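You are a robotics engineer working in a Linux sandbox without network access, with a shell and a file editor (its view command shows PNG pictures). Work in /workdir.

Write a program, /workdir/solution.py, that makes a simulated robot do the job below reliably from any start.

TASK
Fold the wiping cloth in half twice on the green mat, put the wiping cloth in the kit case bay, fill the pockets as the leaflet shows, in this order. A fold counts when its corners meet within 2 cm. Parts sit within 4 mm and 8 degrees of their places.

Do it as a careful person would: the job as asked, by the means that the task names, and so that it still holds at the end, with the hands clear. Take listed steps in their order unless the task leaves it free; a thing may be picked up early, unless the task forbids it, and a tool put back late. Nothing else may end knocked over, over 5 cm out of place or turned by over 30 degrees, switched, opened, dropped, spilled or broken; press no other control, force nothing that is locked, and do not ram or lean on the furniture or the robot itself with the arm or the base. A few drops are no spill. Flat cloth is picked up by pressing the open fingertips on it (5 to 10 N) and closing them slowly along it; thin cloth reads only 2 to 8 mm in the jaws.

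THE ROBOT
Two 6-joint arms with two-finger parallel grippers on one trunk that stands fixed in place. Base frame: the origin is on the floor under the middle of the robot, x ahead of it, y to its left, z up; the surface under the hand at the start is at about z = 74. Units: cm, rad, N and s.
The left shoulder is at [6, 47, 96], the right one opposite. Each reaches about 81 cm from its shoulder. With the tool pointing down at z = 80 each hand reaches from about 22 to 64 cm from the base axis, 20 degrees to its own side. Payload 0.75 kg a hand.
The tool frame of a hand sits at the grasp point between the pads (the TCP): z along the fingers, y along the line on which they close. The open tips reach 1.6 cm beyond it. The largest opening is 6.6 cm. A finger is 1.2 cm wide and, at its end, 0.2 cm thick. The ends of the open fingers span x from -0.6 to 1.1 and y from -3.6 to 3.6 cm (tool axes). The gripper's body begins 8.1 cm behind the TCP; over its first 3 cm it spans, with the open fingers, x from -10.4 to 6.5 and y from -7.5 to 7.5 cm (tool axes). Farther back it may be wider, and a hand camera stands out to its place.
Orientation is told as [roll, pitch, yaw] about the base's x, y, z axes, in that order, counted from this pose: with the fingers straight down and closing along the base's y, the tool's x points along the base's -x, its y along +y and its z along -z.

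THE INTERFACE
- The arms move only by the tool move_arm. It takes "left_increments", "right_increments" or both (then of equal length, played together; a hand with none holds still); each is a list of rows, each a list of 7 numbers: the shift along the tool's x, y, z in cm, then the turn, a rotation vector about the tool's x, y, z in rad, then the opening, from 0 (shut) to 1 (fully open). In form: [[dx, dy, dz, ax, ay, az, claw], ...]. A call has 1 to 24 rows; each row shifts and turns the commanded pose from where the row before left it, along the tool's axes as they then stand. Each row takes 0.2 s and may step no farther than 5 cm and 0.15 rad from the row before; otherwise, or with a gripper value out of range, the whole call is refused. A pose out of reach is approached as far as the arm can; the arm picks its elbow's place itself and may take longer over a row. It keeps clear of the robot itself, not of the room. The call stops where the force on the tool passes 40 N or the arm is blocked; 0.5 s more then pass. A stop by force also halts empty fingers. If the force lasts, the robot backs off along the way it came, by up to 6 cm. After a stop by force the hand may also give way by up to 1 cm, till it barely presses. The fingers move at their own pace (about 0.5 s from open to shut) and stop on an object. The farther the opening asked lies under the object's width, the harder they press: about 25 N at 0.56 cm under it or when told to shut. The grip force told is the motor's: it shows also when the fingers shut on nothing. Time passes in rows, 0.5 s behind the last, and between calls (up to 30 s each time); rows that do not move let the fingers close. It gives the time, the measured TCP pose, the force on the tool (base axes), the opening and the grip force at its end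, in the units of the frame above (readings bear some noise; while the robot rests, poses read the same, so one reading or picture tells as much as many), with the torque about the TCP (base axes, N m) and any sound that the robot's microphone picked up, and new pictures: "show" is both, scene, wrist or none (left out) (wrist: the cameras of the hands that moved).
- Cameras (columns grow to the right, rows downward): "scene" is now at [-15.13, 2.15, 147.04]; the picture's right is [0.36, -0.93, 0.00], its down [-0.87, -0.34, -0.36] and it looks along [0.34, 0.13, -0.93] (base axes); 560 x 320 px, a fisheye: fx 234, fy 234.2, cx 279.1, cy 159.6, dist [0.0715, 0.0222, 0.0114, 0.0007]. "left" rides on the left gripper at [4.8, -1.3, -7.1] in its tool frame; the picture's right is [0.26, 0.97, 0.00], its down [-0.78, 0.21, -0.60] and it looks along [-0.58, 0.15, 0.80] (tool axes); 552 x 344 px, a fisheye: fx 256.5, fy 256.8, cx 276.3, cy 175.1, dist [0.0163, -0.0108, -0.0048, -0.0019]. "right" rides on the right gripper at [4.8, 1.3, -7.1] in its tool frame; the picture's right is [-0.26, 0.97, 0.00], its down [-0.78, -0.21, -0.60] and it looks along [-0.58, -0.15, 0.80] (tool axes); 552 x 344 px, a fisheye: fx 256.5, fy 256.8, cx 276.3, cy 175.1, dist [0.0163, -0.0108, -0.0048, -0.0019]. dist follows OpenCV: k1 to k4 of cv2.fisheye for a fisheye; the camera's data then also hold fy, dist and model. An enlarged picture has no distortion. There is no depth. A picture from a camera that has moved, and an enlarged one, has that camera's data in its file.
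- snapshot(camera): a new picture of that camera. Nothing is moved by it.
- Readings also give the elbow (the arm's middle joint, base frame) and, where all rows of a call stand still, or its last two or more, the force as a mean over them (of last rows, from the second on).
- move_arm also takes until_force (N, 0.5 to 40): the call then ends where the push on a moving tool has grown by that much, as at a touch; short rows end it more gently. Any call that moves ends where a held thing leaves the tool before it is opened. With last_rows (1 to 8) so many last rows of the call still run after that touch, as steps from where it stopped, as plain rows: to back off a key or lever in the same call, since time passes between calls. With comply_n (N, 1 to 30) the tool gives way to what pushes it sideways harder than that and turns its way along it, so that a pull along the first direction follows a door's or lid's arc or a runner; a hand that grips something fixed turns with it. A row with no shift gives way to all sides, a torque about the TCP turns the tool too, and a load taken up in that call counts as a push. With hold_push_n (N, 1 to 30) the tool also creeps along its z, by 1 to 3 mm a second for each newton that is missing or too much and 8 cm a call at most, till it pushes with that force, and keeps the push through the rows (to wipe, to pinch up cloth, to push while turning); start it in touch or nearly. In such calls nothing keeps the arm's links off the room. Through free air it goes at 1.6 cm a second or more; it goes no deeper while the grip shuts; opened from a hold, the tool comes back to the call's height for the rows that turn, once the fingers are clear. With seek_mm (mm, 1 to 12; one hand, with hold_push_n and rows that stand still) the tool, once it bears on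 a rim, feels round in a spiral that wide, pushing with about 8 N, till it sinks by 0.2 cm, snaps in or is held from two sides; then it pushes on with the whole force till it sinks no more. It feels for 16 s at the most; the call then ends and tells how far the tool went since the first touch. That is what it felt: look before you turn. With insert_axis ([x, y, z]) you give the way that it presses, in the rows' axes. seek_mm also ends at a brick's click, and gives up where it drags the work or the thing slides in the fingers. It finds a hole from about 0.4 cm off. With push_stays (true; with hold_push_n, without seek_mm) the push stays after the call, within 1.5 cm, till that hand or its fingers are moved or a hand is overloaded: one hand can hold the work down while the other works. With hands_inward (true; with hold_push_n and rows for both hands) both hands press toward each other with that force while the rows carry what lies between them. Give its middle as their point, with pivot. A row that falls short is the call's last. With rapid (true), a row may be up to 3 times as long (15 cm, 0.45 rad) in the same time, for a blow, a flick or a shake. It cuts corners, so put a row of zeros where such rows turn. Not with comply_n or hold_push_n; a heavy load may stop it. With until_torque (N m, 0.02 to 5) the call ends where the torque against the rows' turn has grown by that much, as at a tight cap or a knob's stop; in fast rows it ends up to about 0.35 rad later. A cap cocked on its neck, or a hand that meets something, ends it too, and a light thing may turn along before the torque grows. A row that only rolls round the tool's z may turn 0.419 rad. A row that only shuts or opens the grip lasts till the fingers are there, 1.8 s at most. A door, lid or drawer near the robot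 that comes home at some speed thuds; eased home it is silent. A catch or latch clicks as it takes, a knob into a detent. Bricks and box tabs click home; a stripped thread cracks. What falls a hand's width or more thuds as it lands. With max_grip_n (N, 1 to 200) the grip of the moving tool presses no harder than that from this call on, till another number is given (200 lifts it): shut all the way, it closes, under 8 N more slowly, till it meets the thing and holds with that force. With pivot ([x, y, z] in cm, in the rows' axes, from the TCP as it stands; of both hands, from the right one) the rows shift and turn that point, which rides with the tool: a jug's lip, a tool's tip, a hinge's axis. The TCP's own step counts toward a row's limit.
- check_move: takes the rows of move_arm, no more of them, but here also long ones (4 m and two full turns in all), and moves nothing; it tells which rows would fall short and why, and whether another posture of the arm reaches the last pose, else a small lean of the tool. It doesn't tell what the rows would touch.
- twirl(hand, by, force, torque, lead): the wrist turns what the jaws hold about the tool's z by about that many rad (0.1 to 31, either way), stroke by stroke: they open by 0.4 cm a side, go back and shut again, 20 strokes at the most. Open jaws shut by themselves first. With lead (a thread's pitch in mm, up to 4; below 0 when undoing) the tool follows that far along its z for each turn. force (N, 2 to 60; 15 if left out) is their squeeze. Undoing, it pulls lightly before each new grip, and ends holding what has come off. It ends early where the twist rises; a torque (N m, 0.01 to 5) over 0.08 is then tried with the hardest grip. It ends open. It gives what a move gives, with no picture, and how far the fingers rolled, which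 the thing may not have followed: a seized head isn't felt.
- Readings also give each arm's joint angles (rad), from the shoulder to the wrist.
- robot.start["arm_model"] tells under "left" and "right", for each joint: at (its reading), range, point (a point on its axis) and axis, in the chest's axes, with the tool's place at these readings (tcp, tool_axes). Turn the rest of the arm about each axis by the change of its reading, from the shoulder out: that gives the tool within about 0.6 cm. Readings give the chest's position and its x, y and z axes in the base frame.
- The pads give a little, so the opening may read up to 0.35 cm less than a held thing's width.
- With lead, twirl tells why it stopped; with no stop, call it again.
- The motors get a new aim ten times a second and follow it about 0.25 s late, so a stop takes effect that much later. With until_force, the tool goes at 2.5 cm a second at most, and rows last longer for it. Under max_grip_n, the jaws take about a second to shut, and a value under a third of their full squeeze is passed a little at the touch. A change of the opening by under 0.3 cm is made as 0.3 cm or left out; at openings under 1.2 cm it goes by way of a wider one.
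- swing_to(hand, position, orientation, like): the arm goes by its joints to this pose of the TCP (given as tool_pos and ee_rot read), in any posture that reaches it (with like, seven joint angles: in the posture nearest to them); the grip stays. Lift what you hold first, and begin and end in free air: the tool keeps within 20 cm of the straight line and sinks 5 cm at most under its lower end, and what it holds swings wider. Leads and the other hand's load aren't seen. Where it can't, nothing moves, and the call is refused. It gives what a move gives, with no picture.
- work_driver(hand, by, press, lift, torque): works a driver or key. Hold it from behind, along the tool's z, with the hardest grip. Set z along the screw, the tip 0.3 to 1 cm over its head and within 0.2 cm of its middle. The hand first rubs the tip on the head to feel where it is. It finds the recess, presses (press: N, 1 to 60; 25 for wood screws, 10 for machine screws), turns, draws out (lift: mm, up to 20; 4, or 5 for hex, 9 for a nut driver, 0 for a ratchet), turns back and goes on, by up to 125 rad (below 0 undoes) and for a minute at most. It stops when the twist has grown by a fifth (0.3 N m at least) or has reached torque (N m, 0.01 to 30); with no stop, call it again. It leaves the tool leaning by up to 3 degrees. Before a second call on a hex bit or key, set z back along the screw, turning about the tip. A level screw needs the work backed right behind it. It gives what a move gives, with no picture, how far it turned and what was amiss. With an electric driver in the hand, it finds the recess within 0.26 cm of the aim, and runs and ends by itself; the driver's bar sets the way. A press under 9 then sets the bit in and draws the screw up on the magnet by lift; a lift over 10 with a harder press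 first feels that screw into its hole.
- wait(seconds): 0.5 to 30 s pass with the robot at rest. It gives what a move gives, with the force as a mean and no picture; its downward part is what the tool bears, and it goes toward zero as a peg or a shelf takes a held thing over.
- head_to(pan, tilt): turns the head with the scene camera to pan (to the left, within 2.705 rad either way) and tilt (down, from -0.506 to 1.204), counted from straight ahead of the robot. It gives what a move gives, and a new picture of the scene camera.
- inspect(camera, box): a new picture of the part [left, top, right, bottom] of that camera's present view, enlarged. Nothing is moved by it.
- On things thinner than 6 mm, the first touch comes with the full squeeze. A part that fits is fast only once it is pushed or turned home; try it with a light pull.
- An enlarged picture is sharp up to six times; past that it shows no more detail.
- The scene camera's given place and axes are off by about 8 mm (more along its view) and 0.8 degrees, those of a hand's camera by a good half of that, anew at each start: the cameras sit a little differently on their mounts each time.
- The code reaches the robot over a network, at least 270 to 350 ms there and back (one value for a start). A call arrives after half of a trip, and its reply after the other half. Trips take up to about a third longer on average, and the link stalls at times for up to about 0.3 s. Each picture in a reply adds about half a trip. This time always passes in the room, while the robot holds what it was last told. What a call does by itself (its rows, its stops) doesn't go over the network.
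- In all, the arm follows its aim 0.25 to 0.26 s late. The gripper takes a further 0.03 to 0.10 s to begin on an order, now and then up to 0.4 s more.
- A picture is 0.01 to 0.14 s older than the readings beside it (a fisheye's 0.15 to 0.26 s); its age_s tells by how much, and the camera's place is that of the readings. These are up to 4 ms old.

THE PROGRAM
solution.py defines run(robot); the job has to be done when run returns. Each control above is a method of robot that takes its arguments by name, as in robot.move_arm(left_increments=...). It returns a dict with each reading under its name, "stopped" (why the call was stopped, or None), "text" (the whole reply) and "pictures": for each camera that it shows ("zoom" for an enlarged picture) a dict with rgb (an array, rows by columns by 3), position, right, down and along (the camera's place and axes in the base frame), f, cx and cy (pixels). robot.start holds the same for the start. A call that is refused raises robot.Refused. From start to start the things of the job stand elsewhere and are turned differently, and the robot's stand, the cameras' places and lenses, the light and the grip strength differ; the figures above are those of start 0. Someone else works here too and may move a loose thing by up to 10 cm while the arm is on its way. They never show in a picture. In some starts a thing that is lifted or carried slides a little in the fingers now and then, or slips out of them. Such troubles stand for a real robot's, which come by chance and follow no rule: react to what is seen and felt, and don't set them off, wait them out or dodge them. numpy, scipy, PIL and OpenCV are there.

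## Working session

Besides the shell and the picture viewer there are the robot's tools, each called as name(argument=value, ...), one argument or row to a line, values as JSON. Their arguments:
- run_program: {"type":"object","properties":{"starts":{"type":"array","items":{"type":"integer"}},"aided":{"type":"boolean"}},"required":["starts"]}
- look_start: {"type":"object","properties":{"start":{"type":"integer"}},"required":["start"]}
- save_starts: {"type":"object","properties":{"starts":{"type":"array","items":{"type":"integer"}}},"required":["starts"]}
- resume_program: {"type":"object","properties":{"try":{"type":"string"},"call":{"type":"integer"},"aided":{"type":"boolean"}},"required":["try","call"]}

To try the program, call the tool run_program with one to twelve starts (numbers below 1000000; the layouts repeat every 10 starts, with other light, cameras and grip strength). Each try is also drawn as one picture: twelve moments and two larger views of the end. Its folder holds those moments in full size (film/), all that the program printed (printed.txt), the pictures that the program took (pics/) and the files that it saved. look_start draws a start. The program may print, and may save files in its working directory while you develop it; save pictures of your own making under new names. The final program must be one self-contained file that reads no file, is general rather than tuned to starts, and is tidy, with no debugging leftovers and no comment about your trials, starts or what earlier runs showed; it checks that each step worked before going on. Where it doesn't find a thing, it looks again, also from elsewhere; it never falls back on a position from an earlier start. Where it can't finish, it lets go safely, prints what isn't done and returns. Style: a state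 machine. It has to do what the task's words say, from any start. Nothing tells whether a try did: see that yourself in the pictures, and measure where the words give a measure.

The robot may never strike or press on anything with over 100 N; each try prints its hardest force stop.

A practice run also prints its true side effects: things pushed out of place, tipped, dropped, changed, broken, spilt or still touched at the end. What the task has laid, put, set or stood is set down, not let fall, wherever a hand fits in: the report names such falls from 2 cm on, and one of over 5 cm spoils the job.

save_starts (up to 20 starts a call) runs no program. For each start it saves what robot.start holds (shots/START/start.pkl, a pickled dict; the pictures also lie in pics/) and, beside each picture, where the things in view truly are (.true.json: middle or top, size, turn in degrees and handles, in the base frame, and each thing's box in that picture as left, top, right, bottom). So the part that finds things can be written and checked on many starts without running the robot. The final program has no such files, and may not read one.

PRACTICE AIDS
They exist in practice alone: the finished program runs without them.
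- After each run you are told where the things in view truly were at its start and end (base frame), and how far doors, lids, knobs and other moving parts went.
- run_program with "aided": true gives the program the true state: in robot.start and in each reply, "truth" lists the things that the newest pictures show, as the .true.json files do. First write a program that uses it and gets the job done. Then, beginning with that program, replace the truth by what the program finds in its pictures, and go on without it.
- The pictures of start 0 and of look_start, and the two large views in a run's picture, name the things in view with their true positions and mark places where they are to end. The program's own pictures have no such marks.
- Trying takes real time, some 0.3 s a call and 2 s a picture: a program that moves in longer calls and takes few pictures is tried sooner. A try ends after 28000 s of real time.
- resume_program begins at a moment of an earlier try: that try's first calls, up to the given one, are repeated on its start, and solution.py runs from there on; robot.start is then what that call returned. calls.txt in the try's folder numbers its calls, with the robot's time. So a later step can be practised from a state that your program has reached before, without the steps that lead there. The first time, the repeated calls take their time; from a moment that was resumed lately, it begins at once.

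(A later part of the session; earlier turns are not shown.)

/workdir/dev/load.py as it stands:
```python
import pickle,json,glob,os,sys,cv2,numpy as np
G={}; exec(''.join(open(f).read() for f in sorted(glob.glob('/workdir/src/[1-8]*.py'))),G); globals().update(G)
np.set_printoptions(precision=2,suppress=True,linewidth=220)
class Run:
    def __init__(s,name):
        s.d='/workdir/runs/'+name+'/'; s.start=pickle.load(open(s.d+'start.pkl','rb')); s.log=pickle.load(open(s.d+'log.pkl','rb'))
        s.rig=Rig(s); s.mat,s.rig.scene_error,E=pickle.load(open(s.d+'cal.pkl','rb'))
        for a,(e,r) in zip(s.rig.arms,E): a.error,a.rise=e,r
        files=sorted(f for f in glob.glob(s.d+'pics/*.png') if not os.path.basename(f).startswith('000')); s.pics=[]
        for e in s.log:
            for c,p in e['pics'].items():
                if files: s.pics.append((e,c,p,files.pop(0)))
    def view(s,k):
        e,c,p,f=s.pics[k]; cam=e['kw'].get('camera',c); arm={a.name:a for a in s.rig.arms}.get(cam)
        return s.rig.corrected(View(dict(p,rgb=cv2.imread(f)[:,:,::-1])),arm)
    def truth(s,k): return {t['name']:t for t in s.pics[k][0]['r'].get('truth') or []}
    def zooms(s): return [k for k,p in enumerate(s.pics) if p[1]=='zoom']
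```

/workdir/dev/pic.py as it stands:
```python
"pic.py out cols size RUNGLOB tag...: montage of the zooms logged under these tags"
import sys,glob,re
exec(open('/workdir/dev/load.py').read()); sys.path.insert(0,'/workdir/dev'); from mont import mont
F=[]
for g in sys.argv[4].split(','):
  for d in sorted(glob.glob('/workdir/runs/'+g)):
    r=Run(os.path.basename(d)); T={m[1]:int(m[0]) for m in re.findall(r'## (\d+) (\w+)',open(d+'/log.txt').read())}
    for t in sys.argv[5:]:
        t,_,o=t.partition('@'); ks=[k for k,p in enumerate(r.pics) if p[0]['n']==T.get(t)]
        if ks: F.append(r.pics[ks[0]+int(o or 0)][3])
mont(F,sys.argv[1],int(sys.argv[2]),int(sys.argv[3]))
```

run_program(
  starts=[1,12,23,30,45,56,67,78,89,92,106,113],
  aided=true,
)

```text
start 1: the program ran to its end; ended at 196 s after 104 calls; force stops 0; side effects: none; picture: runs/040_start1/film.png
truly, at the start (base frame, cm): wiping cloth middle [48.6, -0.1, 74.1], its own corners [[30.6, 15.3, 74.1], [33.2, -16.9, 74.1], [65.5, -14.9, 74.1], [62.9, 17.3, 74.1]], 100% lying open; green mat top [48.5, 0.0, 74.0], turned -90.0 degrees; kit case bay top [41.4, -34.6, 74.4], turned -110.0 degrees; kit case middle [46.9, -36.6, 76.0], turned -110.0 degrees; air duster can middle [58.2, 45.7, 78.8], turned 67.0 degrees; swab tube middle [27.6, 26.1, 78.2], turned 11.0 degrees; solvent bottle middle [38.5, 38.1, 78.2], turned -166.0 degrees; grease stick middle [49.1, 36.4, 77.7], turned -159.0 degrees; wipes box middle [48.0, 29.0, 76.9], turned 17.0 degrees; ferrule cleaner middle [68.4, 27.1, 78.0], turned -70.0 degrees; eye loupe middle [55.3, 38.1, 76.5], turned -148.0 degrees; dust cap pot middle [63.0, 27.1, 76.5], turned -57.0 degrees
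truly, at the end (base frame, cm): wiping cloth middle [49.4, 2.6, 74.7], its own corners [[59.0, -0.4, 74.1], [44.9, 4.4, 76.2], [55.3, -9.4, 74.8], [58.1, -0.9, 74.3]], 32% lying open; green mat top [48.5, 0.0, 74.0], turned -90.0 degrees; kit case bay top [41.4, -34.6, 74.4], turned -110.0 degrees; kit case middle [46.9, -36.6, 76.0], turned -110.0 degrees; air duster can middle [58.2, 45.7, 78.8], turned 67.0 degrees; swab tube middle [27.6, 26.1, 78.2], turned 11.0 degrees; solvent bottle middle [38.5, 38.1, 78.2], turned -166.0 degrees; grease stick middle [49.1, 36.4, 77.7], turned -159.0 degrees; wipes box middle [48.0, 29.0, 76.9], turned 17.0 degrees; ferrule cleaner middle [68.4, 27.1, 78.0], turned -70.0 degrees; eye loupe middle [55.3, 38.1, 76.5], turned -148.0 degrees; dust cap pot middle [63.0, 27.1, 76.5], turned -57.0 degrees; black coax plug middle [42.7, -56.6, 74.7], turned 86.0 degrees; black coax jumper middle [34.1, -59.0, 74.3]; yellow coax plug middle [50.3, -56.6, 74.7], turned -93.0 degrees; black coax plug middle [42.7, -61.4, 74.7], turned 85.0 degrees

start 12: the program ran to its end; ended at 160 s after 82 calls; force stops 0; side effects: kit cloth is still touched; picture: runs/040_start12/film.png
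truly, at the start (base frame, cm): wiping cloth middle [46.5, 2.5, 74.1], its own corners [[28.0, 17.2, 74.1], [31.8, -14.9, 74.1], [63.9, -11.6, 74.1], [60.1, 20.4, 74.1]], 100% lying open; green mat top [48.5, 0.0, 74.0], turned -90.0 degrees; kit case bay top [45.9, -32.7, 74.4], turned -87.0 degrees; kit case middle [51.8, -32.4, 76.0], turned -87.0 degrees; air duster can middle [33.8, 42.9, 78.8], turned 108.0 degrees; swab tube middle [44.9, 26.8, 78.2], turned 20.0 degrees; solvent bottle middle [50.8, 31.5, 78.2], turned 27.0 degrees; grease stick middle [67.6, 42.3, 77.7], turned 81.0 degrees; wipes box middle [47.7, 41.4, 76.9], turned -134.0 degrees; ferrule cleaner middle [68.7, 27.5, 78.0], turned 110.0 degrees; eye loupe middle [54.2, 44.1, 76.5], turned -32.0 degrees; dust cap pot middle [31.1, 31.9, 76.5], turned -146.0 degrees
truly, at the end (base frame, cm): wiping cloth middle [43.1, 6.5, 74.9], its own corners [[59.3, -2.3, 74.1], [27.5, 2.9, 74.1], [26.7, 3.1, 74.2], [58.3, -2.4, 74.2]], 47% lying open; green mat top [48.5, 0.0, 74.0], turned -90.0 degrees; kit case bay top [45.9, -32.7, 74.4], turned -87.0 degrees; kit case middle [51.8, -32.4, 76.0], turned -87.0 degrees; air duster can middle [33.8, 42.9, 78.8], turned 108.0 degrees; swab tube middle [44.9, 26.8, 78.2], turned 20.0 degrees; solvent bottle middle [50.8, 31.5, 78.2], turned 27.0 degrees; grease stick middle [67.6, 42.3, 77.7], turned 81.0 degrees; wipes box middle [47.7, 41.4, 76.9], turned -134.0 degrees; ferrule cleaner middle [68.7, 27.5, 78.0], turned 110.0 degrees; eye loupe middle [54.2, 44.1, 76.5], turned -32.0 degrees; dust cap pot middle [31.1, 31.9, 76.5], turned -146.0 degrees

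start 23: the program ran to its end; ended at 195 s after 104 calls; force stops 0; side effects: none; picture: runs/040_start23/film.png
truly, at the start (base frame, cm): wiping cloth middle [39.8, 6.1, 74.1], its own corners [[24.3, 23.9, 74.1], [22.4, -8.4, 74.1], [54.5, -10.9, 74.1], [56.5, 21.3, 74.1]], 100% lying open; green mat top [43.5, 5.0, 74.0], turned -90.0 degrees; kit case bay top [40.2, -36.2, 74.4], turned -89.0 degrees; kit case middle [46.1, -36.2, 76.0], turned -89.0 degrees; air duster can middle [51.9, 37.9, 78.8], turned -20.0 degrees; swab tube middle [30.0, 34.2, 78.2], turned 108.0 degrees; solvent bottle middle [65.4, 30.3, 78.2], turned 106.0 degrees; grease stick middle [59.5, 32.1, 77.7], turned -95.0 degrees; wipes box middle [35.9, 50.6, 76.9], turned -119.0 degrees; ferrule cleaner middle [23.8, 36.1, 78.0], turned 35.0 degrees; eye loupe middle [42.4, 40.3, 76.5], turned 45.0 degrees; dust cap pot middle [68.0, 43.3, 76.5], turned 7.0 degrees
truly, at the end (base frame, cm): wiping cloth middle [47.8, 4.7, 74.8], its own corners [[55.4, -0.7, 74.1], [41.3, -0.2, 75.5], [51.5, -10.4, 74.4], [54.9, -0.8, 74.2]], 35% lying open; green mat top [43.5, 5.0, 74.0], turned -90.0 degrees; kit case bay top [40.5, -38.5, 74.4], turned -90.0 degrees; kit case middle [46.4, -38.5, 76.0], turned -90.0 degrees; air duster can middle [51.9, 37.9, 78.8], turned -20.0 degrees; swab tube middle [30.0, 34.2, 78.2], turned 108.0 degrees; solvent bottle middle [65.4, 30.3, 78.2], turned 106.0 degrees; grease stick middle [59.5, 32.1, 77.7], turned -95.0 degrees; wipes box middle [35.9, 50.6, 76.9], turned -119.0 degrees; ferrule cleaner middle [23.8, 36.1, 78.0], turned 35.0 degrees; eye loupe middle [42.4, 40.3, 76.5], turned 45.0 degrees; dust cap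 pot middle [68.0, 43.3, 76.5], turned 7.0 degrees; black coax jumper middle [29.1, -54.1, 74.3]; black coax plug middle [37.7, -56.4, 74.7], turned 85.0 degrees; yellow coax plug middle [45.3, -56.4, 74.7], turned 93.0 degrees; yellow coax jumper middle [53.9, -54.2, 74.3]

start 30: the program ran to its end; ended at 202 s after 112 calls; force stops 0; side effects: none; picture: runs/040_start30/film.png
truly, at the start (base frame, cm): wiping cloth middle [48.6, 9.9, 74.1], its own corners [[30.6, 25.3, 74.1], [33.3, -6.9, 74.1], [65.5, -4.9, 74.1], [62.9, 27.3, 74.1]], 100% lying open; green mat top [48.5, 10.0, 74.0], turned -90.0 degrees; kit case bay top [52.5, -25.8, 74.4], turned 86.0 degrees; kit case middle [46.6, -25.3, 76.0], turned 86.0 degrees; air duster can middle [72.6, 31.2, 78.8], turned -16.0 degrees; swab tube middle [32.3, 37.9, 78.2], turned -21.0 degrees; solvent bottle middle [58.7, 54.7, 78.2], turned -72.0 degrees; grease stick middle [49.1, 57.6, 77.7], turned 135.0 degrees; wipes box middle [37.7, 56.0, 76.9], turned -66.0 degrees; ferrule cleaner middle [59.5, 42.1, 78.0], turned 2.0 degrees; eye loupe middle [31.7, 58.3, 76.5], turned 137.0 degrees; dust cap pot middle [51.2, 33.6, 76.5], turned 147.0 degrees
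truly, at the end (base frame, cm): wiping cloth middle [47.2, 13.1, 74.6], its own corners [[54.4, 5.6, 74.1], [53.8, 4.8, 74.9], [55.3, 4.6, 74.1], [53.6, 5.4, 74.2]], 28% lying open; green mat top [48.5, 10.0, 74.0], turned -90.0 degrees; kit case bay top [52.5, -25.8, 74.4], turned 86.0 degrees; kit case middle [46.6, -25.3, 76.0], turned 86.0 degrees; air duster can middle [72.6, 31.2, 78.8], turned -16.0 degrees; swab tube middle [32.3, 37.9, 78.2], turned -21.0 degrees; solvent bottle middle [58.7, 54.7, 78.2], turned -72.0 degrees; grease stick middle [49.1, 57.6, 77.7], turned 135.0 degrees; wipes box middle [37.7, 56.0, 76.9], turned -66.0 degrees; ferrule cleaner middle [59.5, 42.1, 78.0], turned 2.0 degrees; eye loupe middle [31.7, 58.3, 76.5], turned 137.0 degrees; dust cap pot middle [51.2, 33.6, 76.5], turned 147.0 degrees; black coax plug middle [42.7, -46.6, 74.7], turned 86.0 degrees; black coax jumper middle [34.1, -49.0, 74.3]; black coax plug middle [42.7, -51.4, 74.7], turned 85.0 degrees; yellow coax plug middle [50.3, -46.6, 74.7], turned -93.0 degrees

start 45: the program ran to its end; ended at 198 s after 104 calls; force stops 0; side effects: none; picture: runs/040_start45/film.png
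truly, at the start (base frame, cm): wiping cloth middle [51.0, 3.8, 74.1], its own corners [[34.1, 20.3, 74.1], [34.7, -12.0, 74.1], [67.0, -12.1, 74.1], [66.5, 20.2, 74.1]], 100% lying open; green mat top [48.5, 0.0, 74.0], turned -90.0 degrees; kit case bay top [45.5, -30.7, 74.4], turned -175.0 degrees; kit case middle [46.0, -36.6, 76.0], turned -175.0 degrees; air duster can middle [63.5, 35.5, 78.8], turned 47.0 degrees; swab tube middle [46.2, 27.2, 78.2], turned -122.0 degrees; solvent bottle middle [68.9, 28.1, 78.2], turned 156.0 degrees; grease stick middle [70.5, 36.6, 77.7], turned -84.0 degrees; wipes box middle [50.7, 36.4, 76.9], turned 174.0 degrees; ferrule cleaner middle [32.8, 40.3, 78.0], turned -67.0 degrees; eye loupe middle [73.7, 21.3, 76.5], turned -116.0 degrees; dust cap pot middle [35.2, 29.7, 76.5], turned 148.0 degrees
truly, at the end (base frame, cm): wiping cloth middle [48.5, 3.9, 74.7], its own corners [[57.6, -1.7, 74.1], [44.3, 6.1, 75.6], [51.8, -9.6, 74.3], [56.8, -2.1, 74.2]], 33% lying open; green mat top [48.5, 0.0, 74.0], turned -90.0 degrees; kit case bay top [45.4, -33.9, 74.4], turned -178.0 degrees; kit case middle [45.7, -39.8, 76.0], turned -178.0 degrees; air duster can middle [63.5, 35.5, 78.8], turned 47.0 degrees; swab tube middle [46.2, 27.2, 78.2], turned -122.0 degrees; solvent bottle middle [68.9, 28.1, 78.2], turned 156.0 degrees; grease stick middle [70.5, 36.6, 77.7], turned -84.0 degrees; wipes box middle [50.7, 36.4, 76.9], turned 174.0 degrees; ferrule cleaner middle [32.8, 40.3, 78.0], turned -67.0 degrees; eye loupe middle [73.7, 21.3, 76.5], turned -116.0 degrees; dust cap pot middle [35.2, 29.7, 76.5], turned 148.0 degrees; black coax jumper middle [34.1, -59.3, 74.3]; black coax plug middle [42.7, -61.4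, 74.7], turned 89.0 degrees; yellow coax plug middle [50.3, -61.4, 74.7], turned -91.0 degrees; yellow coax jumper middle [58.9, -59.0, 74.3]

start 56: the program ran to its end; ended at 203 s after 112 calls; force stops 0; side effects: none; picture: runs/040_start56/film.png
truly, at the start (base frame, cm): wiping cloth middle [43.2, 8.7, 74.1], its own corners [[24.7, 23.4, 74.1], [28.5, -8.7, 74.1], [60.6, -5.4, 74.1], [56.8, 26.6, 74.1]], 100% lying open; green mat top [43.5, 5.0, 74.0], turned -90.0 degrees; kit case bay top [38.0, -32.7, 74.4], turned -91.0 degrees; kit case middle [43.9, -32.8, 76.0], turned -91.0 degrees; air duster can middle [29.5, 54.3, 78.8], turned -9.0 degrees; swab tube middle [46.1, 38.1, 78.2], turned -157.0 degrees; solvent bottle middle [63.3, 42.7, 78.2], turned -18.0 degrees; grease stick middle [50.5, 29.3, 77.7], turned -138.0 degrees; wipes box middle [54.1, 36.0, 76.9], turned -44.0 degrees; ferrule cleaner middle [27.6, 43.0, 78.0], turned -79.0 degrees; eye loupe middle [36.3, 33.0, 76.5], turned 168.0 degrees; dust cap pot middle [27.9, 32.9, 76.5], turned 120.0 degrees; leaflet middle [72.6, -17.7, 87.3], turned -90.0 degrees
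truly, at the end (base frame, cm): wiping cloth middle [48.3, 7.1, 74.6], its own corners [[56.3, -0.1, 74.1], [55.4, -0.5, 74.7], [56.1, -0.8, 74.5], [55.6, -0.3, 74.3]], 27% lying open; green mat top [43.5, 5.0, 74.0], turned -90.0 degrees; kit case bay top [38.0, -32.7, 74.4], turned -91.0 degrees; kit case middle [43.9, -32.8, 76.0], turned -91.0 degrees; air duster can middle [29.5, 54.3, 78.8], turned -9.0 degrees; swab tube middle [46.1, 38.1, 78.2], turned -157.0 degrees; solvent bottle middle [63.3, 42.7, 78.2], turned -18.0 degrees; grease stick middle [50.5, 29.3, 77.7], turned -138.0 degrees; wipes box middle [54.1, 36.0, 76.9], turned -44.0 degrees; ferrule cleaner middle [27.6, 43.0, 78.0], turned -79.0 degrees; eye loupe middle [36.3, 33.0, 76.5], turned 168.0 degrees; dust cap pot middle [27.9, 32.9, 76.5], turned 120.0 degrees; black coax plug middle [37.7, -51.6, 74.7], turned 86.0 degrees; yellow coax plug middle [45.3, -51.6, 74.7], turned -93.0 degrees; black coax jumper middle [29.1, -54.0, 74.3]; black coax plug middle [37.7, -56.4, 74.7], turned 85.0 degrees

start 67: the program ran to its end; ended at 202 s after 104 calls; force stops 0; side effects: none; picture: runs/040_start67/film.png
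truly, at the start (base frame, cm): wiping cloth middle [43.6, 4.9, 74.1], its own corners [[25.6, 20.3, 74.1], [28.3, -11.9, 74.1], [60.5, -9.9, 74.1], [57.9, 22.3, 74.1]], 100% lying open; green mat top [43.5, 5.0, 74.0], turned -90.0 degrees; kit case bay top [32.6, -28.9, 74.4], turned -83.0 degrees; kit case middle [38.4, -28.1, 76.0], turned -83.0 degrees; air duster can middle [67.7, 31.7, 78.8], turned 178.0 degrees; swab tube middle [55.0, 39.2, 78.2], turned 94.0 degrees; solvent bottle middle [62.0, 41.6, 78.2], turned -97.0 degrees; grease stick middle [45.6, 43.5, 77.7], turned -135.0 degrees; wipes box middle [23.9, 32.2, 76.9], turned 119.0 degrees; ferrule cleaner middle [22.7, 38.9, 78.0], turned 66.0 degrees; eye loupe middle [36.2, 40.8, 76.5], turned 111.0 degrees; dust cap pot middle [40.4, 29.4, 76.5], turned 153.0 degrees
truly, at the end (base frame, cm): wiping cloth middle [47.8, 10.8, 74.6], its own corners [[56.2, 4.0, 74.1], [53.6, 2.2, 74.8], [55.4, 2.5, 75.5], [55.2, 3.5, 74.3]], 28% lying open; green mat top [43.5, 5.0, 74.0], turned -90.0 degrees; kit case bay top [32.6, -28.9, 74.4], turned -83.0 degrees; kit case middle [38.4, -28.1, 76.0], turned -83.0 degrees; air duster can middle [67.7, 31.7, 78.8], turned 178.0 degrees; swab tube middle [55.0, 39.2, 78.2], turned 94.0 degrees; solvent bottle middle [62.0, 41.6, 78.2], turned -97.0 degrees; grease stick middle [45.6, 43.5, 77.7], turned -135.0 degrees; wipes box middle [23.9, 32.2, 76.9], turned 119.0 degrees; ferrule cleaner middle [22.7, 38.9, 78.0], turned 66.0 degrees; eye loupe middle [36.2, 40.8, 76.5], turned 111.0 degrees; dust cap pot middle [40.4, 29.4, 76.5], turned 153.0 degrees; black coax plug middle [37.7, -51.6, 74.7], turned 86.0 degrees; yellow coax plug middle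 [45.3, -51.6, 74.7], turned -93.0 degrees; black coax jumper middle [29.1, -54.0, 74.3]; black coax plug middle [37.7, -56.4, 74.7], turned 85.0 degrees

start 78: the program ran to its end; ended at 211 s after 112 calls; force stops 0; side effects: none; picture: runs/040_start78/film.png
truly, at the start (base frame, cm): wiping cloth middle [48.6, -0.1, 74.1], its own corners [[30.6, 15.3, 74.1], [33.2, -16.9, 74.1], [65.5, -14.9, 74.1], [62.9, 17.3, 74.1]], 100% lying open; green mat top [48.5, 0.0, 74.0], turned -90.0 degrees; kit case bay top [41.8, -32.9, 74.4], turned -96.0 degrees; kit case middle [47.6, -33.5, 76.0], turned -96.0 degrees; air duster can middle [44.8, 29.6, 78.8], turned 157.0 degrees; swab tube middle [57.2, 37.9, 78.2], turned 38.0 degrees; solvent bottle middle [71.9, 23.8, 78.2], turned -29.0 degrees; grease stick middle [65.0, 27.0, 77.7], turned -102.0 degrees; wipes box middle [45.1, 46.9, 76.9], turned 16.0 degrees; ferrule cleaner middle [29.2, 33.0, 78.0], turned -178.0 degrees; eye loupe middle [36.5, 38.9, 76.5], turned -155.0 degrees; dust cap pot middle [30.0, 27.2, 76.5], turned 41.0 degrees
truly, at the end (base frame, cm): wiping cloth middle [48.7, 5.5, 74.7], its own corners [[55.8, -2.6, 74.1], [54.2, -3.1, 74.6], [55.3, -3.4, 74.4], [55.0, -2.6, 74.3]], 27% lying open; green mat top [48.5, 0.0, 74.0], turned -90.0 degrees; kit case bay top [41.8, -32.9, 74.4], turned -96.0 degrees; kit case middle [47.6, -33.5, 76.0], turned -96.0 degrees; air duster can middle [44.8, 29.6, 78.8], turned 157.0 degrees; swab tube middle [57.2, 37.9, 78.2], turned 38.0 degrees; solvent bottle middle [71.9, 23.8, 78.2], turned -29.0 degrees; grease stick middle [65.0, 27.0, 77.7], turned -102.0 degrees; wipes box middle [45.1, 46.9, 76.9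], turned 16.0 degrees; ferrule cleaner middle [29.2, 33.0, 78.0], turned -178.0 degrees; eye loupe middle [36.5, 38.9, 76.5], turned -155.0 degrees; dust cap pot middle [30.0, 27.2, 76.5], turned 41.0 degrees; black coax plug middle [42.7, -56.6, 74.7], turned 86.0 degrees; black coax jumper middle [34.1, -59.0, 74.3]; yellow coax plug middle [50.3, -56.6, 74.7], turned -93.0 degrees; black coax plug middle [42.7, -61.4, 74.7], turned 85.0 degrees

start 89: the program ran to its end; ended at 195 s after 104 calls; force stops 0; side effects: none; picture: runs/040_start89/film.png
truly, at the start (base frame, cm): wiping cloth middle [44.6, -0.9, 74.1], its own corners [[30.2, 17.8, 74.1], [26.3, -14.3, 74.1], [58.3, -18.8, 74.1], [62.2, 13.3, 74.1]], 100% lying open; green mat top [48.5, 0.0, 74.0], turned -90.0 degrees; kit case bay top [42.6, -38.0, 74.4], turned -76.0 degrees; kit case middle [48.4, -36.5, 76.0], turned -76.0 degrees; air duster can middle [40.0, 27.9, 78.8], turned 179.0 degrees; swab tube middle [34.0, 39.7, 78.2], turned -139.0 degrees; solvent bottle middle [31.2, 33.3, 78.2], turned 16.0 degrees; grease stick middle [50.8, 37.9, 77.7], turned -91.0 degrees; wipes box middle [58.6, 46.1, 76.9], turned -178.0 degrees; ferrule cleaner middle [54.2, 30.2, 78.0], turned -49.0 degrees; eye loupe middle [75.5, 21.2, 76.5], turned -29.0 degrees; dust cap pot middle [40.5, 35.8, 76.5], turned -48.0 degrees
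truly, at the end (base frame, cm): wiping cloth middle [49.9, 2.2, 74.6], its own corners [[57.0, -6.1, 74.1], [54.9, -6.6, 74.8], [55.6, -7.3, 74.3], [56.3, -6.2, 74.2]], 27% lying open; green mat top [48.5, 0.0, 74.0], turned -90.0 degrees; kit case bay top [42.6, -38.0, 74.4], turned -76.0 degrees; kit case middle [48.4, -36.5, 76.0], turned -76.0 degrees; air duster can middle [40.0, 27.9, 78.8], turned 179.0 degrees; swab tube middle [34.0, 39.7, 78.2], turned -139.0 degrees; solvent bottle middle [31.2, 33.3, 78.2], turned 16.0 degrees; grease stick middle [50.8, 37.9, 77.7], turned -91.0 degrees; wipes box middle [58.6, 46.1, 76.9], turned -178.0 degrees; ferrule cleaner middle [54.2, 30.2, 78.0], turned -49.0 degrees; eye loupe middle [75.5, 21.2, 76.5], turned -29.0 degrees; dust cap pot middle [40.5, 35.8, 76.5], turned -48.0 degrees; black coax plug middle [42.7, -56.6, 74.7], turned 86.0 degrees; black coax jumper middle [34.1, -59.0, 74.3]; yellow coax plug middle [50.3, -56.6, 74.7], turned -93.0 degrees; black coax plug middle [42.7, -61.4, 74.7], turned 85.0 degrees

start 92: the program ran to its end; ended at 217 s after 112 calls; force stops 0; side effects: none; picture: runs/040_start92/film.png
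truly, at the start (base frame, cm): wiping cloth middle [46.5, 2.5, 74.1], its own corners [[28.0, 17.2, 74.1], [31.8, -14.9, 74.1], [63.9, -11.7, 74.1], [60.1, 20.4, 74.1]], 100% lying open; green mat top [48.5, 0.0, 74.0], turned -90.0 degrees; kit case bay top [45.9, -32.8, 74.4], turned -87.0 degrees; kit case middle [51.8, -32.4, 76.0], turned -87.0 degrees; air duster can middle [33.8, 42.9, 78.8], turned 108.0 degrees; swab tube middle [44.9, 26.8, 78.2], turned 20.0 degrees; solvent bottle middle [50.8, 31.5, 78.2], turned 27.0 degrees; grease stick middle [67.7, 42.3, 77.7], turned 81.0 degrees; wipes box middle [47.7, 41.3, 76.9], turned -134.0 degrees; ferrule cleaner middle [68.7, 27.5, 78.0], turned 110.0 degrees; eye loupe middle [54.2, 44.1, 76.5], turned -32.0 degrees; dust cap pot middle [31.2, 31.9, 76.5], turned -146.0 degrees
truly, at the end (base frame, cm): wiping cloth middle [50.0, 5.8, 74.6], its own corners [[57.3, -1.6, 74.1], [55.7, -3.2, 74.7], [56.6, -3.5, 74.8], [56.2, -1.9, 74.3]], 28% lying open; green mat top [48.5, 0.0, 74.0], turned -90.0 degrees; kit case bay top [45.9, -32.8, 74.4], turned -87.0 degrees; kit case middle [51.8, -32.4, 76.0], turned -87.0 degrees; air duster can middle [33.8, 42.9, 78.8], turned 108.0 degrees; swab tube middle [44.9, 26.8, 78.2], turned 20.0 degrees; solvent bottle middle [50.8, 31.5, 78.2], turned 27.0 degrees; grease stick middle [67.7, 42.3, 77.7], turned 81.0 degrees; wipes box middle [47.7, 41.3, 76.9], turned -134.0 degrees; ferrule cleaner middle [68.7, 27.5, 78.0], turned 110.0 degrees; eye loupe middle [54.2, 44.1, 76.5], turned -32.0 degrees; dust cap pot middle [31.2, 31.9, 76.5], turned -146.0 degrees; black coax plug middle [42.7, -56.6, 74.7], turned 86.0 degrees; black coax jumper middle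 [34.1, -59.0, 74.3]; yellow coax plug middle [50.3, -56.6, 74.7], turned -93.0 degrees; black coax plug middle [42.7, -61.4, 74.7], turned 85.0 degrees

start 106: the program ran to its end; ended at 190 s after 104 calls; force stops 0; side effects: none; picture: runs/040_start106/film.png
truly, at the start (base frame, cm): wiping cloth middle [43.2, 8.7, 74.1], its own corners [[24.7, 23.4, 74.1], [28.5, -8.7, 74.1], [60.6, -5.5, 74.1], [56.8, 26.6, 74.1]], 100% lying open; green mat top [43.5, 5.0, 74.0], turned -90.0 degrees; kit case bay top [38.0, -32.7, 74.4], turned -91.0 degrees; kit case middle [43.9, -32.9, 76.0], turned -91.0 degrees; air duster can middle [29.5, 54.3, 78.8], turned -9.0 degrees; swab tube middle [46.2, 38.1, 78.2], turned -157.0 degrees; solvent bottle middle [63.3, 42.7, 78.2], turned -18.0 degrees; grease stick middle [50.5, 29.3, 77.7], turned -138.0 degrees; wipes box middle [54.2, 36.0, 76.9], turned -44.0 degrees; ferrule cleaner middle [27.6, 42.9, 78.0], turned -79.0 degrees; eye loupe middle [36.3, 33.0, 76.5], turned 168.0 degrees; dust cap pot middle [27.9, 32.9, 76.5], turned 120.0 degrees
truly, at the end (base frame, cm): wiping cloth middle [49.3, 6.8, 74.6], its own corners [[57.4, -0.3, 74.1], [55.7, -1.2, 74.9], [57.5, -1.2, 74.3], [56.5, -0.4, 74.2]], 27% lying open; green mat top [43.5, 5.0, 74.0], turned -90.0 degrees; kit case bay top [38.0, -32.7, 74.4], turned -91.0 degrees; kit case middle [43.9, -32.9, 76.0], turned -91.0 degrees; air duster can middle [29.5, 54.3, 78.8], turned -9.0 degrees; swab tube middle [46.2, 38.1, 78.2], turned -157.0 degrees; solvent bottle middle [63.3, 42.7, 78.2], turned -18.0 degrees; grease stick middle [50.5, 29.3, 77.7], turned -138.0 degrees; wipes box middle [54.2, 36.0, 76.9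], turned -44.0 degrees; ferrule cleaner middle [27.6, 42.9, 78.0], turned -79.0 degrees; eye loupe middle [36.3, 33.0, 76.5], turned 168.0 degrees; dust cap pot middle [27.9, 32.9, 76.5], turned 120.0 degrees; black coax plug middle [37.7, -51.6, 74.7], turned 86.0 degrees; yellow coax plug middle [45.3, -51.6, 74.7], turned -93.0 degrees; black coax jumper middle [29.1, -54.0, 74.3]; black coax plug middle [37.7, -56.4, 74.7], turned 85.0 degrees

start 113: the program ran to its end; ended at 207 s after 112 calls; force stops 0; side effects: none; picture: runs/040_start113/film.png
truly, at the start (base frame, cm): wiping cloth middle [39.8, 6.1, 74.1], its own corners [[24.3, 23.9, 74.1], [22.4, -8.4, 74.1], [54.5, -10.9, 74.1], [56.5, 21.3, 74.1]], 100% lying open; green mat top [43.5, 5.0, 74.0], turned -90.0 degrees; kit case bay top [40.2, -36.2, 74.4], turned -89.0 degrees; kit case middle [46.1, -36.2, 76.0], turned -89.0 degrees; air duster can middle [51.9, 37.9, 78.8], turned -20.0 degrees; swab tube middle [30.0, 34.2, 78.2], turned 108.0 degrees; solvent bottle middle [65.4, 30.3, 78.2], turned 106.0 degrees; grease stick middle [59.5, 32.1, 77.7], turned -95.0 degrees; wipes box middle [35.9, 50.6, 76.9], turned -119.0 degrees; ferrule cleaner middle [23.8, 36.1, 78.0], turned 35.0 degrees; eye loupe middle [42.4, 40.3, 76.5], turned 45.0 degrees; dust cap pot middle [68.0, 43.3, 76.5], turned 7.0 degrees
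truly, at the end (base frame, cm): wiping cloth middle [49.3, 6.5, 74.6], its own corners [[57.6, -0.1, 74.1], [56.8, -0.7, 74.7], [57.6, -1.3, 74.6], [56.9, -0.4, 74.2]], 28% lying open; green mat top [43.5, 5.0, 74.0], turned -90.0 degrees; kit case bay top [40.2, -36.2, 74.4], turned -89.0 degrees; kit case middle [46.1, -36.2, 76.0], turned -89.0 degrees; air duster can middle [51.9, 37.9, 78.8], turned -20.0 degrees; swab tube middle [30.0, 34.2, 78.2], turned 108.0 degrees; solvent bottle middle [65.4, 30.3, 78.2], turned 106.0 degrees; grease stick middle [59.5, 32.1, 77.7], turned -95.0 degrees; wipes box middle [35.9, 50.6, 76.9], turned -119.0 degrees; ferrule cleaner middle [23.8, 36.1, 78.0], turned 35.0 degrees; eye loupe middle [42.4, 40.3, 76.5], turned 45.0 degrees; dust cap pot middle [68.0, 43.3, 76.5], turned 7.0 degrees; black coax plug middle [37.7, -51.6, 74.7], turned 86.0 degrees; yellow coax plug middle [45.3, -51.6, 74.7], turned -93.0 degrees; black coax jumper middle [29.1, -54.0, 74.3]; black coax plug middle [37.7, -56.4, 74.7], turned 85.0 degrees
```

```bash
cd /workdir; for s in 1 12 23 30 45 56 67 78 89 92 106 113; do echo == $s; grep -E "VAR|FLAP|^target|^moved|MISS2|!!" runs/040_start$s/log.txt | grep -v "FLAP lift" | tr -d "'" | cut -c1-170; done
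```

```text
== 1
VAR {pin2: 0, flap: 2.2, under: 2.2, run: 0.3, low: 1.0, slope: 0.5}
FLAP run [-0.89 -1.01  0.9 ] [-1.89 -1.2   0.9 ]
FLAP shut [-1.04 -2.36 -1.28] [ 0.14 -0.54 -2.  ] 0.18
FLAP top [-4.39 -3.79 13.57] [-0.79 -0.03 -2.04]
target [55.96 -1.33  0.  ] [56.7 -1.5 74.1] [55.7 -1.7 74.3] moved [2.89 1.33] yaw 0.19 0.01
moved [2.1  0.95]
tip [-2.47 -5.68 75.28] FLAP [-9.45 -9.74  7.16] [-0.71  0.43 -1.92]
MISS2 [[4.7, 1.2, 0.1], [-9.4, 6.0, 2.2], [1.0, -7.8, 0.8], [3.8, 0.7, 0.3]] pairs [ 1.  17.3 15.   9. ] diag [ 9.8 14.4] xy 17.3 off [-8.5 -1.8  1.3]
== 12
VAR {pin2: 1, flap: 2.2, under: 2.8, run: 0.3, low: 1.0, slope: 0.5}
FLAP run [-0.1 -1.5  1.4] [-1.1 -1.8  1.6]
FLAP shut [-1.95 -2.33 -1.66] [-1.44 -0.94 -2.65] 0.0
== 23
VAR {pin2: 0, flap: 3.2, under: 2.8, run: 0.3, low: 1.0, slope: 0.5}
FLAP run [-0.8   0.74  0.1 ] [-1.41 -2.5   1.7 ]
FLAP shut [-0.74 -1.28  0.43] [-0.17 -0.81 -3.23] 0.18
FLAP top [-4.37 -3.41 16.69] [-1.84  0.11 -2.81]
target [54.33 -0.76  0.  ] [55.5 -0.8 74.1] [55.  -1.  74.2] moved [1.77 1.2 ] yaw -0.07 -0.06
moved [0.1  0.05]
tip [-3.43 -6.68 75.07] FLAP [-10.35  -7.17   4.42] [-0.79  0.59 -2.25]
   !! 100 move_arm None [left hand out of reach, approached as far as the arm can: row 3 (row 3: the arm is stretched; short by 1.1 cm and 0.0 rad)]
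MISS2 [[4.6, 2.3, 0.1], [-9.5, 2.8, 1.5], [0.7, -7.4, 0.4], [4.1, 2.2, 0.2]] pairs [ 0.5 14.5 14.2 10.2] diag [10.5 13.7] xy 14.4 off [-8.8 -4.6  0.8]
== 30
VAR {pin2: 1, flap: 3.2, under: 2.2, run: 0.3, low: 1.8, slope: 0.5}
FLAP run [-2.54 -0.56  0.5 ] [-3.21 -1.1   0.8 ]
FLAP shut [ 0.33 -0.34 -1.25] [ 1.03 -0.24 -1.96] 0.21
FLAP top [ 0.15 -0.21 -1.2 ] [ 0.46 -0.1  -1.91]
target [53.94  5.67  0.  ] [54.4  5.6 74.1] [53.6  5.5 74.3] moved [4.02 1.08] yaw 0.07 -0.06
moved [-0.05  0.  ]
   !! 90 move_arm None [right hand out of reach, approached as far as the arm can: row 1 (row 1: joint 2 at its end (1 is at the shoulder); short by 0.6 cm and 0.035 rad)
   !! 91 move_arm None [right hand out of reach, approached as far as the arm can: row 1 (row 1: joint 2 at its end (1 is at the shoulder); short by 0.4 cm and 0.017 rad)
tip [-1.58  1.67 77.77] FLAP [ 0.43  0.35 -1.02] [ 0.45  0.39 -1.83]
MISS2 [[0.1, 0.5, 0.1], [-0.5, -0.3, 0.9], [1.0, -0.5, 0.1], [-0.7, 0.3, 0.2]] pairs [0.8 1.7 1.3 1.9] diag [1.3 0.9] xy 1.9 off [ 0.5 -0.8  0.3]
== 45
VAR {pin2: 0, flap: 2.2, under: 2.8, run: 0.3, low: 1.8, slope: 2.5}
FLAP run [-1.85 -1.32  1.1 ] [-2.51 -1.87  1.6 ]
FLAP shut [-0.37 -0.27 -1.86] [ 0.13 -0.06 -2.76] 0.16
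FLAP top [-4.43 -6.57 11.77] [-1.12 -0.72 -2.73]
target [56.24 -2.13  0.  ] [56.8 -1.8 74.1] [56.  -2.1 74.2] moved [3.42 0.92] yaw 0.13 -0.07
moved [0.2  0.05]
tip [-2.92 -4.28 75.68] FLAP [-8.62 -9.1   8.84] [-1.71  0.26 -2.35]
   !! 100 move_arm None [left hand out of reach, approached as far as the arm can: row 3 (row 3: the arm is stretched; short by 1.9 cm and 0.0 rad)]
MISS2 [[5.0, 0.1, 0.1], [-8.3, 7.9, 1.6], [-0.8, -7.8, 0.3], [4.2, -0.3, 0.2]] pairs [ 0.9 17.4 15.5  9. ] diag [ 9.8 15. ] xy 17.4 off [-9.2  0.1  0.8]
== 56
VAR {pin2: 1, flap: 2.2, under: 2.8, run: 0.3, low: 1.8, slope: 2.5}
FLAP run [-2.34 -0.5   0.4 ] [-3.04 -0.9   0.6 ]
FLAP shut [ 0.7  -0.17 -1.09] [ 1.23 -0.13 -1.71] 0.2
FLAP top [ 0.55 -0.12 -1.08] [ 0.82 -0.06 -1.66]
target [55.73 -0.91  0.  ] [56.3 -0.4 74.1] [55.5 -0.5 74.3] moved [3.05 0.87] yaw 0.24 0.0
moved [0.15 0.1 ]
   !! 91 move_arm None [right hand out of reach, approached as far as the arm can: row 2 (row 2: joint 2 at its end (1 is at the shoulder); short by 0.6 cm and 0.035 rad)
tip [-0.89  1.28 76.37] FLAP [ 0.74  0.02 -0.89] [ 0.62  0.14 -1.55]
MISS2 [[0.5, 0.3, 0.1], [-0.4, -0.1, 0.7], [0.3, -0.4, 0.5], [-0.2, 0.1, 0.3]] pairs [0.8 0.8 1.2 0.7] diag [0.8 0.5] xy 1.0 off [-0.2 -0.4  0.4]
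== 67
VAR {pin2: 0, flap: 3.2, under: 2.2, run: 1.0, low: 1.0, slope: 2.5}
FLAP run [-1.82 -1.32  1.1 ] [-2.71 -1.54  1.4 ]
FLAP shut [-0.24 -0.15 -1.68] [ 0.67 -0.09 -2.07] 0.2
FLAP top [-0.34 -0.03 -1.64] [ 0.33  0.06 -2.08]
target [55.64  4.13  0.  ] [56.1  4.  74.1] [55.1  3.6 74.2] moved [4.73 1.5 ] yaw 0.37 -0.02
moved [0.1 0. ]
   !! 89 move_arm None [right hand out of reach, approached as far as the arm can: row 5 (row 5: joint 2 at its end (1 is at the shoulder); short by 1.1 cm and 0.052 rad)
   !! 90 move_arm None [right hand out of reach, approached as far as the arm can: row 1 (row 1: joint 2 at its end (1 is at the shoulder); short by 0.6 cm and 0.017 rad)
   !! 91 move_arm None [right hand out of reach, approached as far as the arm can: row 1 (row 1: joint 2 at its end (1 is at the shoulder); short by 0.4 cm and 0.017 rad)
tip [-1.87  1.81 78.69] FLAP [-0.03  0.2  -1.66] [ 0.25  0.4  -2.04]
MISS2 [[1.1, 1.0, 0.1], [-1.5, -0.8, 0.8], [0.3, -0.5, 1.5], [0.1, 0.5, 0.3]] pairs [1.1 2.  3.2 1.6] diag [2.2 2.1] xy 3.2 off [-1.2 -1.4  1. ]
== 78
VAR {pin2: 1, flap: 3.2, under: 2.8, run: 1.0, low: 1.0, slope: 2.5}
FLAP run [-1.66 -2.12  1.4 ] [-3.16 -2.25  1.4 ]
FLAP shut [ 0.06 -0.36 -2.33] [ 1.26 -0.33 -2.58] 0.21
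FLAP top [-0.59 -0.59 -2.4 ] [ 0.3  -0.46 -2.6 ]
target [56.07 -1.61  0.  ] [56.4 -2.4 74.1] [55.4 -2.5 74.2] moved [3.22 0.78] yaw 0.14 -0.02
moved [-0.1  0. ]
   !! 91 move_arm None [right hand out of reach, approached as far as the arm can: row 4 (row 4: joint 2, 6 at its end (1 is at the shoulder); short by 0.4 cm and 0.035 r
tip [-0.2   2.56 75.76] FLAP [-0.84  0.47 -2.43] [-0.37  0.68 -2.57]
MISS2 [[0.7, 0.3, 0.1], [-0.9, -0.2, 0.6], [0.2, -0.5, 0.4], [-0.1, 0.3, 0.3]] pairs [0.8 1.2 1.7 0.9] diag [1. 1.] xy 1.7 off [-0.6 -0.6  0.3]
== 89
VAR {pin2: 0, flap: 2.2, under: 2.8, run: 1.0, low: 1.0, slope: 0.5}
FLAP run [-3.58 -0.39  0.5 ] [-4.08 -0.88  0.8 ]
FLAP shut [ 1.8  -0.25 -0.57] [ 2.33 -0.21 -1.18] 0.22
FLAP top [ 1.17 -0.63 -0.68] [ 1.53 -0.54 -1.3 ]
target [56.74 -0.71  0.  ] [56.6 -1.  74.1] [55.9 -1.2 74.3] moved [3.94 1.34] yaw 0.33 0.01
moved [0.7 0.2]
   !! 91 move_arm None [right hand out of reach, approached as far as the arm can: row 4 (row 4: joint 2, 6 at its end (1 is at the shoulder); short by 0.5 cm and 0.035 r
tip [-1.51  0.88 75.72] FLAP [ 0.62  0.29 -0.62] [ 0.7   0.41 -1.2 ]
MISS2 [[1.0, 0.5, 0.1], [-1.1, -0.0, 0.8], [-0.4, -0.8, 0.3], [0.3, 0.3, 0.2]] pairs [0.7 1.1 2.3 1.3] diag [1.9 1.6] xy 2.2 off [-1.4 -0.8  0.4]
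== 92
VAR {pin2: 1, flap: 2.2, under: 2.2, run: 1.0, low: 1.8, slope: 0.5}
FLAP run [-1.98 -0.3   0.6 ] [-2.98 -0.59  0.9 ]
FLAP shut [ 0.33 -0.22 -0.62] [ 1.24 -0.16 -0.85] 0.23
FLAP top [ 0.3  -0.01 -0.56] [ 1.03  0.08 -0.9 ]
target [56.86 -1.01  0.  ] [57.5 -1.5 74.1] [56.4 -1.8 74.2] moved [3.94 1.34] yaw 0.26 0.01
moved [0.05 0.  ]
   !! 91 move_arm None [right hand out of reach, approached as far as the arm can: row 2 (row 2: joint 2, 6 at its end (1 is at the shoulder); short by 0.4 cm and 0.035 r
tip [-0.93  0.52 76.08] FLAP [ 0.49  0.25 -0.73] [ 0.89  0.27 -1.15]
MISS2 [[0.8, 1.0, 0.1], [-0.8, -0.6, 0.7], [0.1, -0.9, 0.8], [-0.2, 0.7, 0.3]] pairs [1.2 1.  2.3 1.7] diag [2.1 1.4] xy 2.3 off [-0.6 -1.6  0.6]
== 106
VAR {pin2: 0, flap: 3.2, under: 2.8, run: 1.0, low: 1.8, slope: 0.5}
FLAP run [-2.39 -0.67  0.7 ] [-3.3  -1.05  1.  ]
FLAP shut [ 0.46 -0.24 -1.04] [ 1.19 -0.12 -1.55] 0.19
FLAP top [ 0.27 -0.26 -1.01] [ 0.8  -0.13 -1.49]
target [56.88 -0.44  0.  ] [57.5  0.1 74.1] [56.6 -0.1 74.3] moved [4.22 1.26] yaw 0.36 0.03
moved [0. 0.]
   !! 90 move_arm None [right hand out of reach, approached as far as the arm can: row 1 (row 1: joint 2 at its end (1 is at the shoulder); short by 0.7 cm and 0.035 rad)
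   !! 91 move_arm None [right hand out of reach, approached as far as the arm can: row 1 (row 1: joint 2 at its end (1 is at the shoulder); short by 0.4 cm and 0.017 rad)
tip [-1.85  1.06 77.8 ] FLAP [ 0.2  -0.08 -0.74] [ 0.37  0.05 -1.28]
MISS2 [[0.6, 0.5, 0.1], [-1.1, -0.4, 0.9], [0.7, -0.4, 0.3], [-0.3, 0.4, 0.2]] pairs [0.9 1.9 2.1 1.3] diag [0.9 1.3] xy 1.9 off [-0.4 -0.8  0.4]
== 113
VAR {pin2: 1, flap: 3.2, under: 2.8, run: 1.0, low: 1.8, slope: 0.5}
FLAP run [-2.43 -1.46  0.5 ] [-3.04 -1.95  0.5 ]
FLAP shut [ 0.39 -0.75 -1.74] [ 1.01 -0.5  -2.23] 0.25
FLAP top [ 0.3   0.33 -1.7 ] [ 0.67  0.53 -2.24]
target [56.11  0.01  0.  ] [57.1 -0.3 74.1] [56.2 -0.5 74.3] moved [3.63 1.36] yaw 0.24 0.02
moved [0.35 0.1 ]
   !! 89 move_arm None [right hand out of reach, approached as far as the arm can: row 6 (row 6: joint 2 at its end (1 is at the shoulder); short by 0.7 cm and 0.035 rad)
   !! 90 move_arm None [right hand out of reach, approached as far as the arm can: row 1 (row 1: joint 2 at its end (1 is at the shoulder); short by 0.5 cm and 0.017 rad)
   !! 91 move_arm None [right hand out of reach, approached as far as the arm can: row 2 (row 2: joint 2 at its end (1 is at the shoulder); short by 0.6 cm and 0.017 rad)
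tip [-1.74  1.7  77.52] FLAP [ 1.47  0.5  -1.32] [ 1.45  0.6  -1.85]
MISS2 [[0.4, 0.5, 0.1], [-0.4, -0.1, 0.7], [0.4, -0.7, 0.6], [-0.3, 0.2, 0.2]] pairs [0.8 1.  1.2 1.2] diag [1.3 0.6] xy 1.2 off [-0.  -0.8  0.5]
```

```bash
cd /workdir; python3 dev/pic.py view/a.png 7 280 '040_start1,040_start23,040_start12,040_start56,040_start67,040_start92' under run lift2 top2 laid2 left2 fold2
```

```text
(no output)
```

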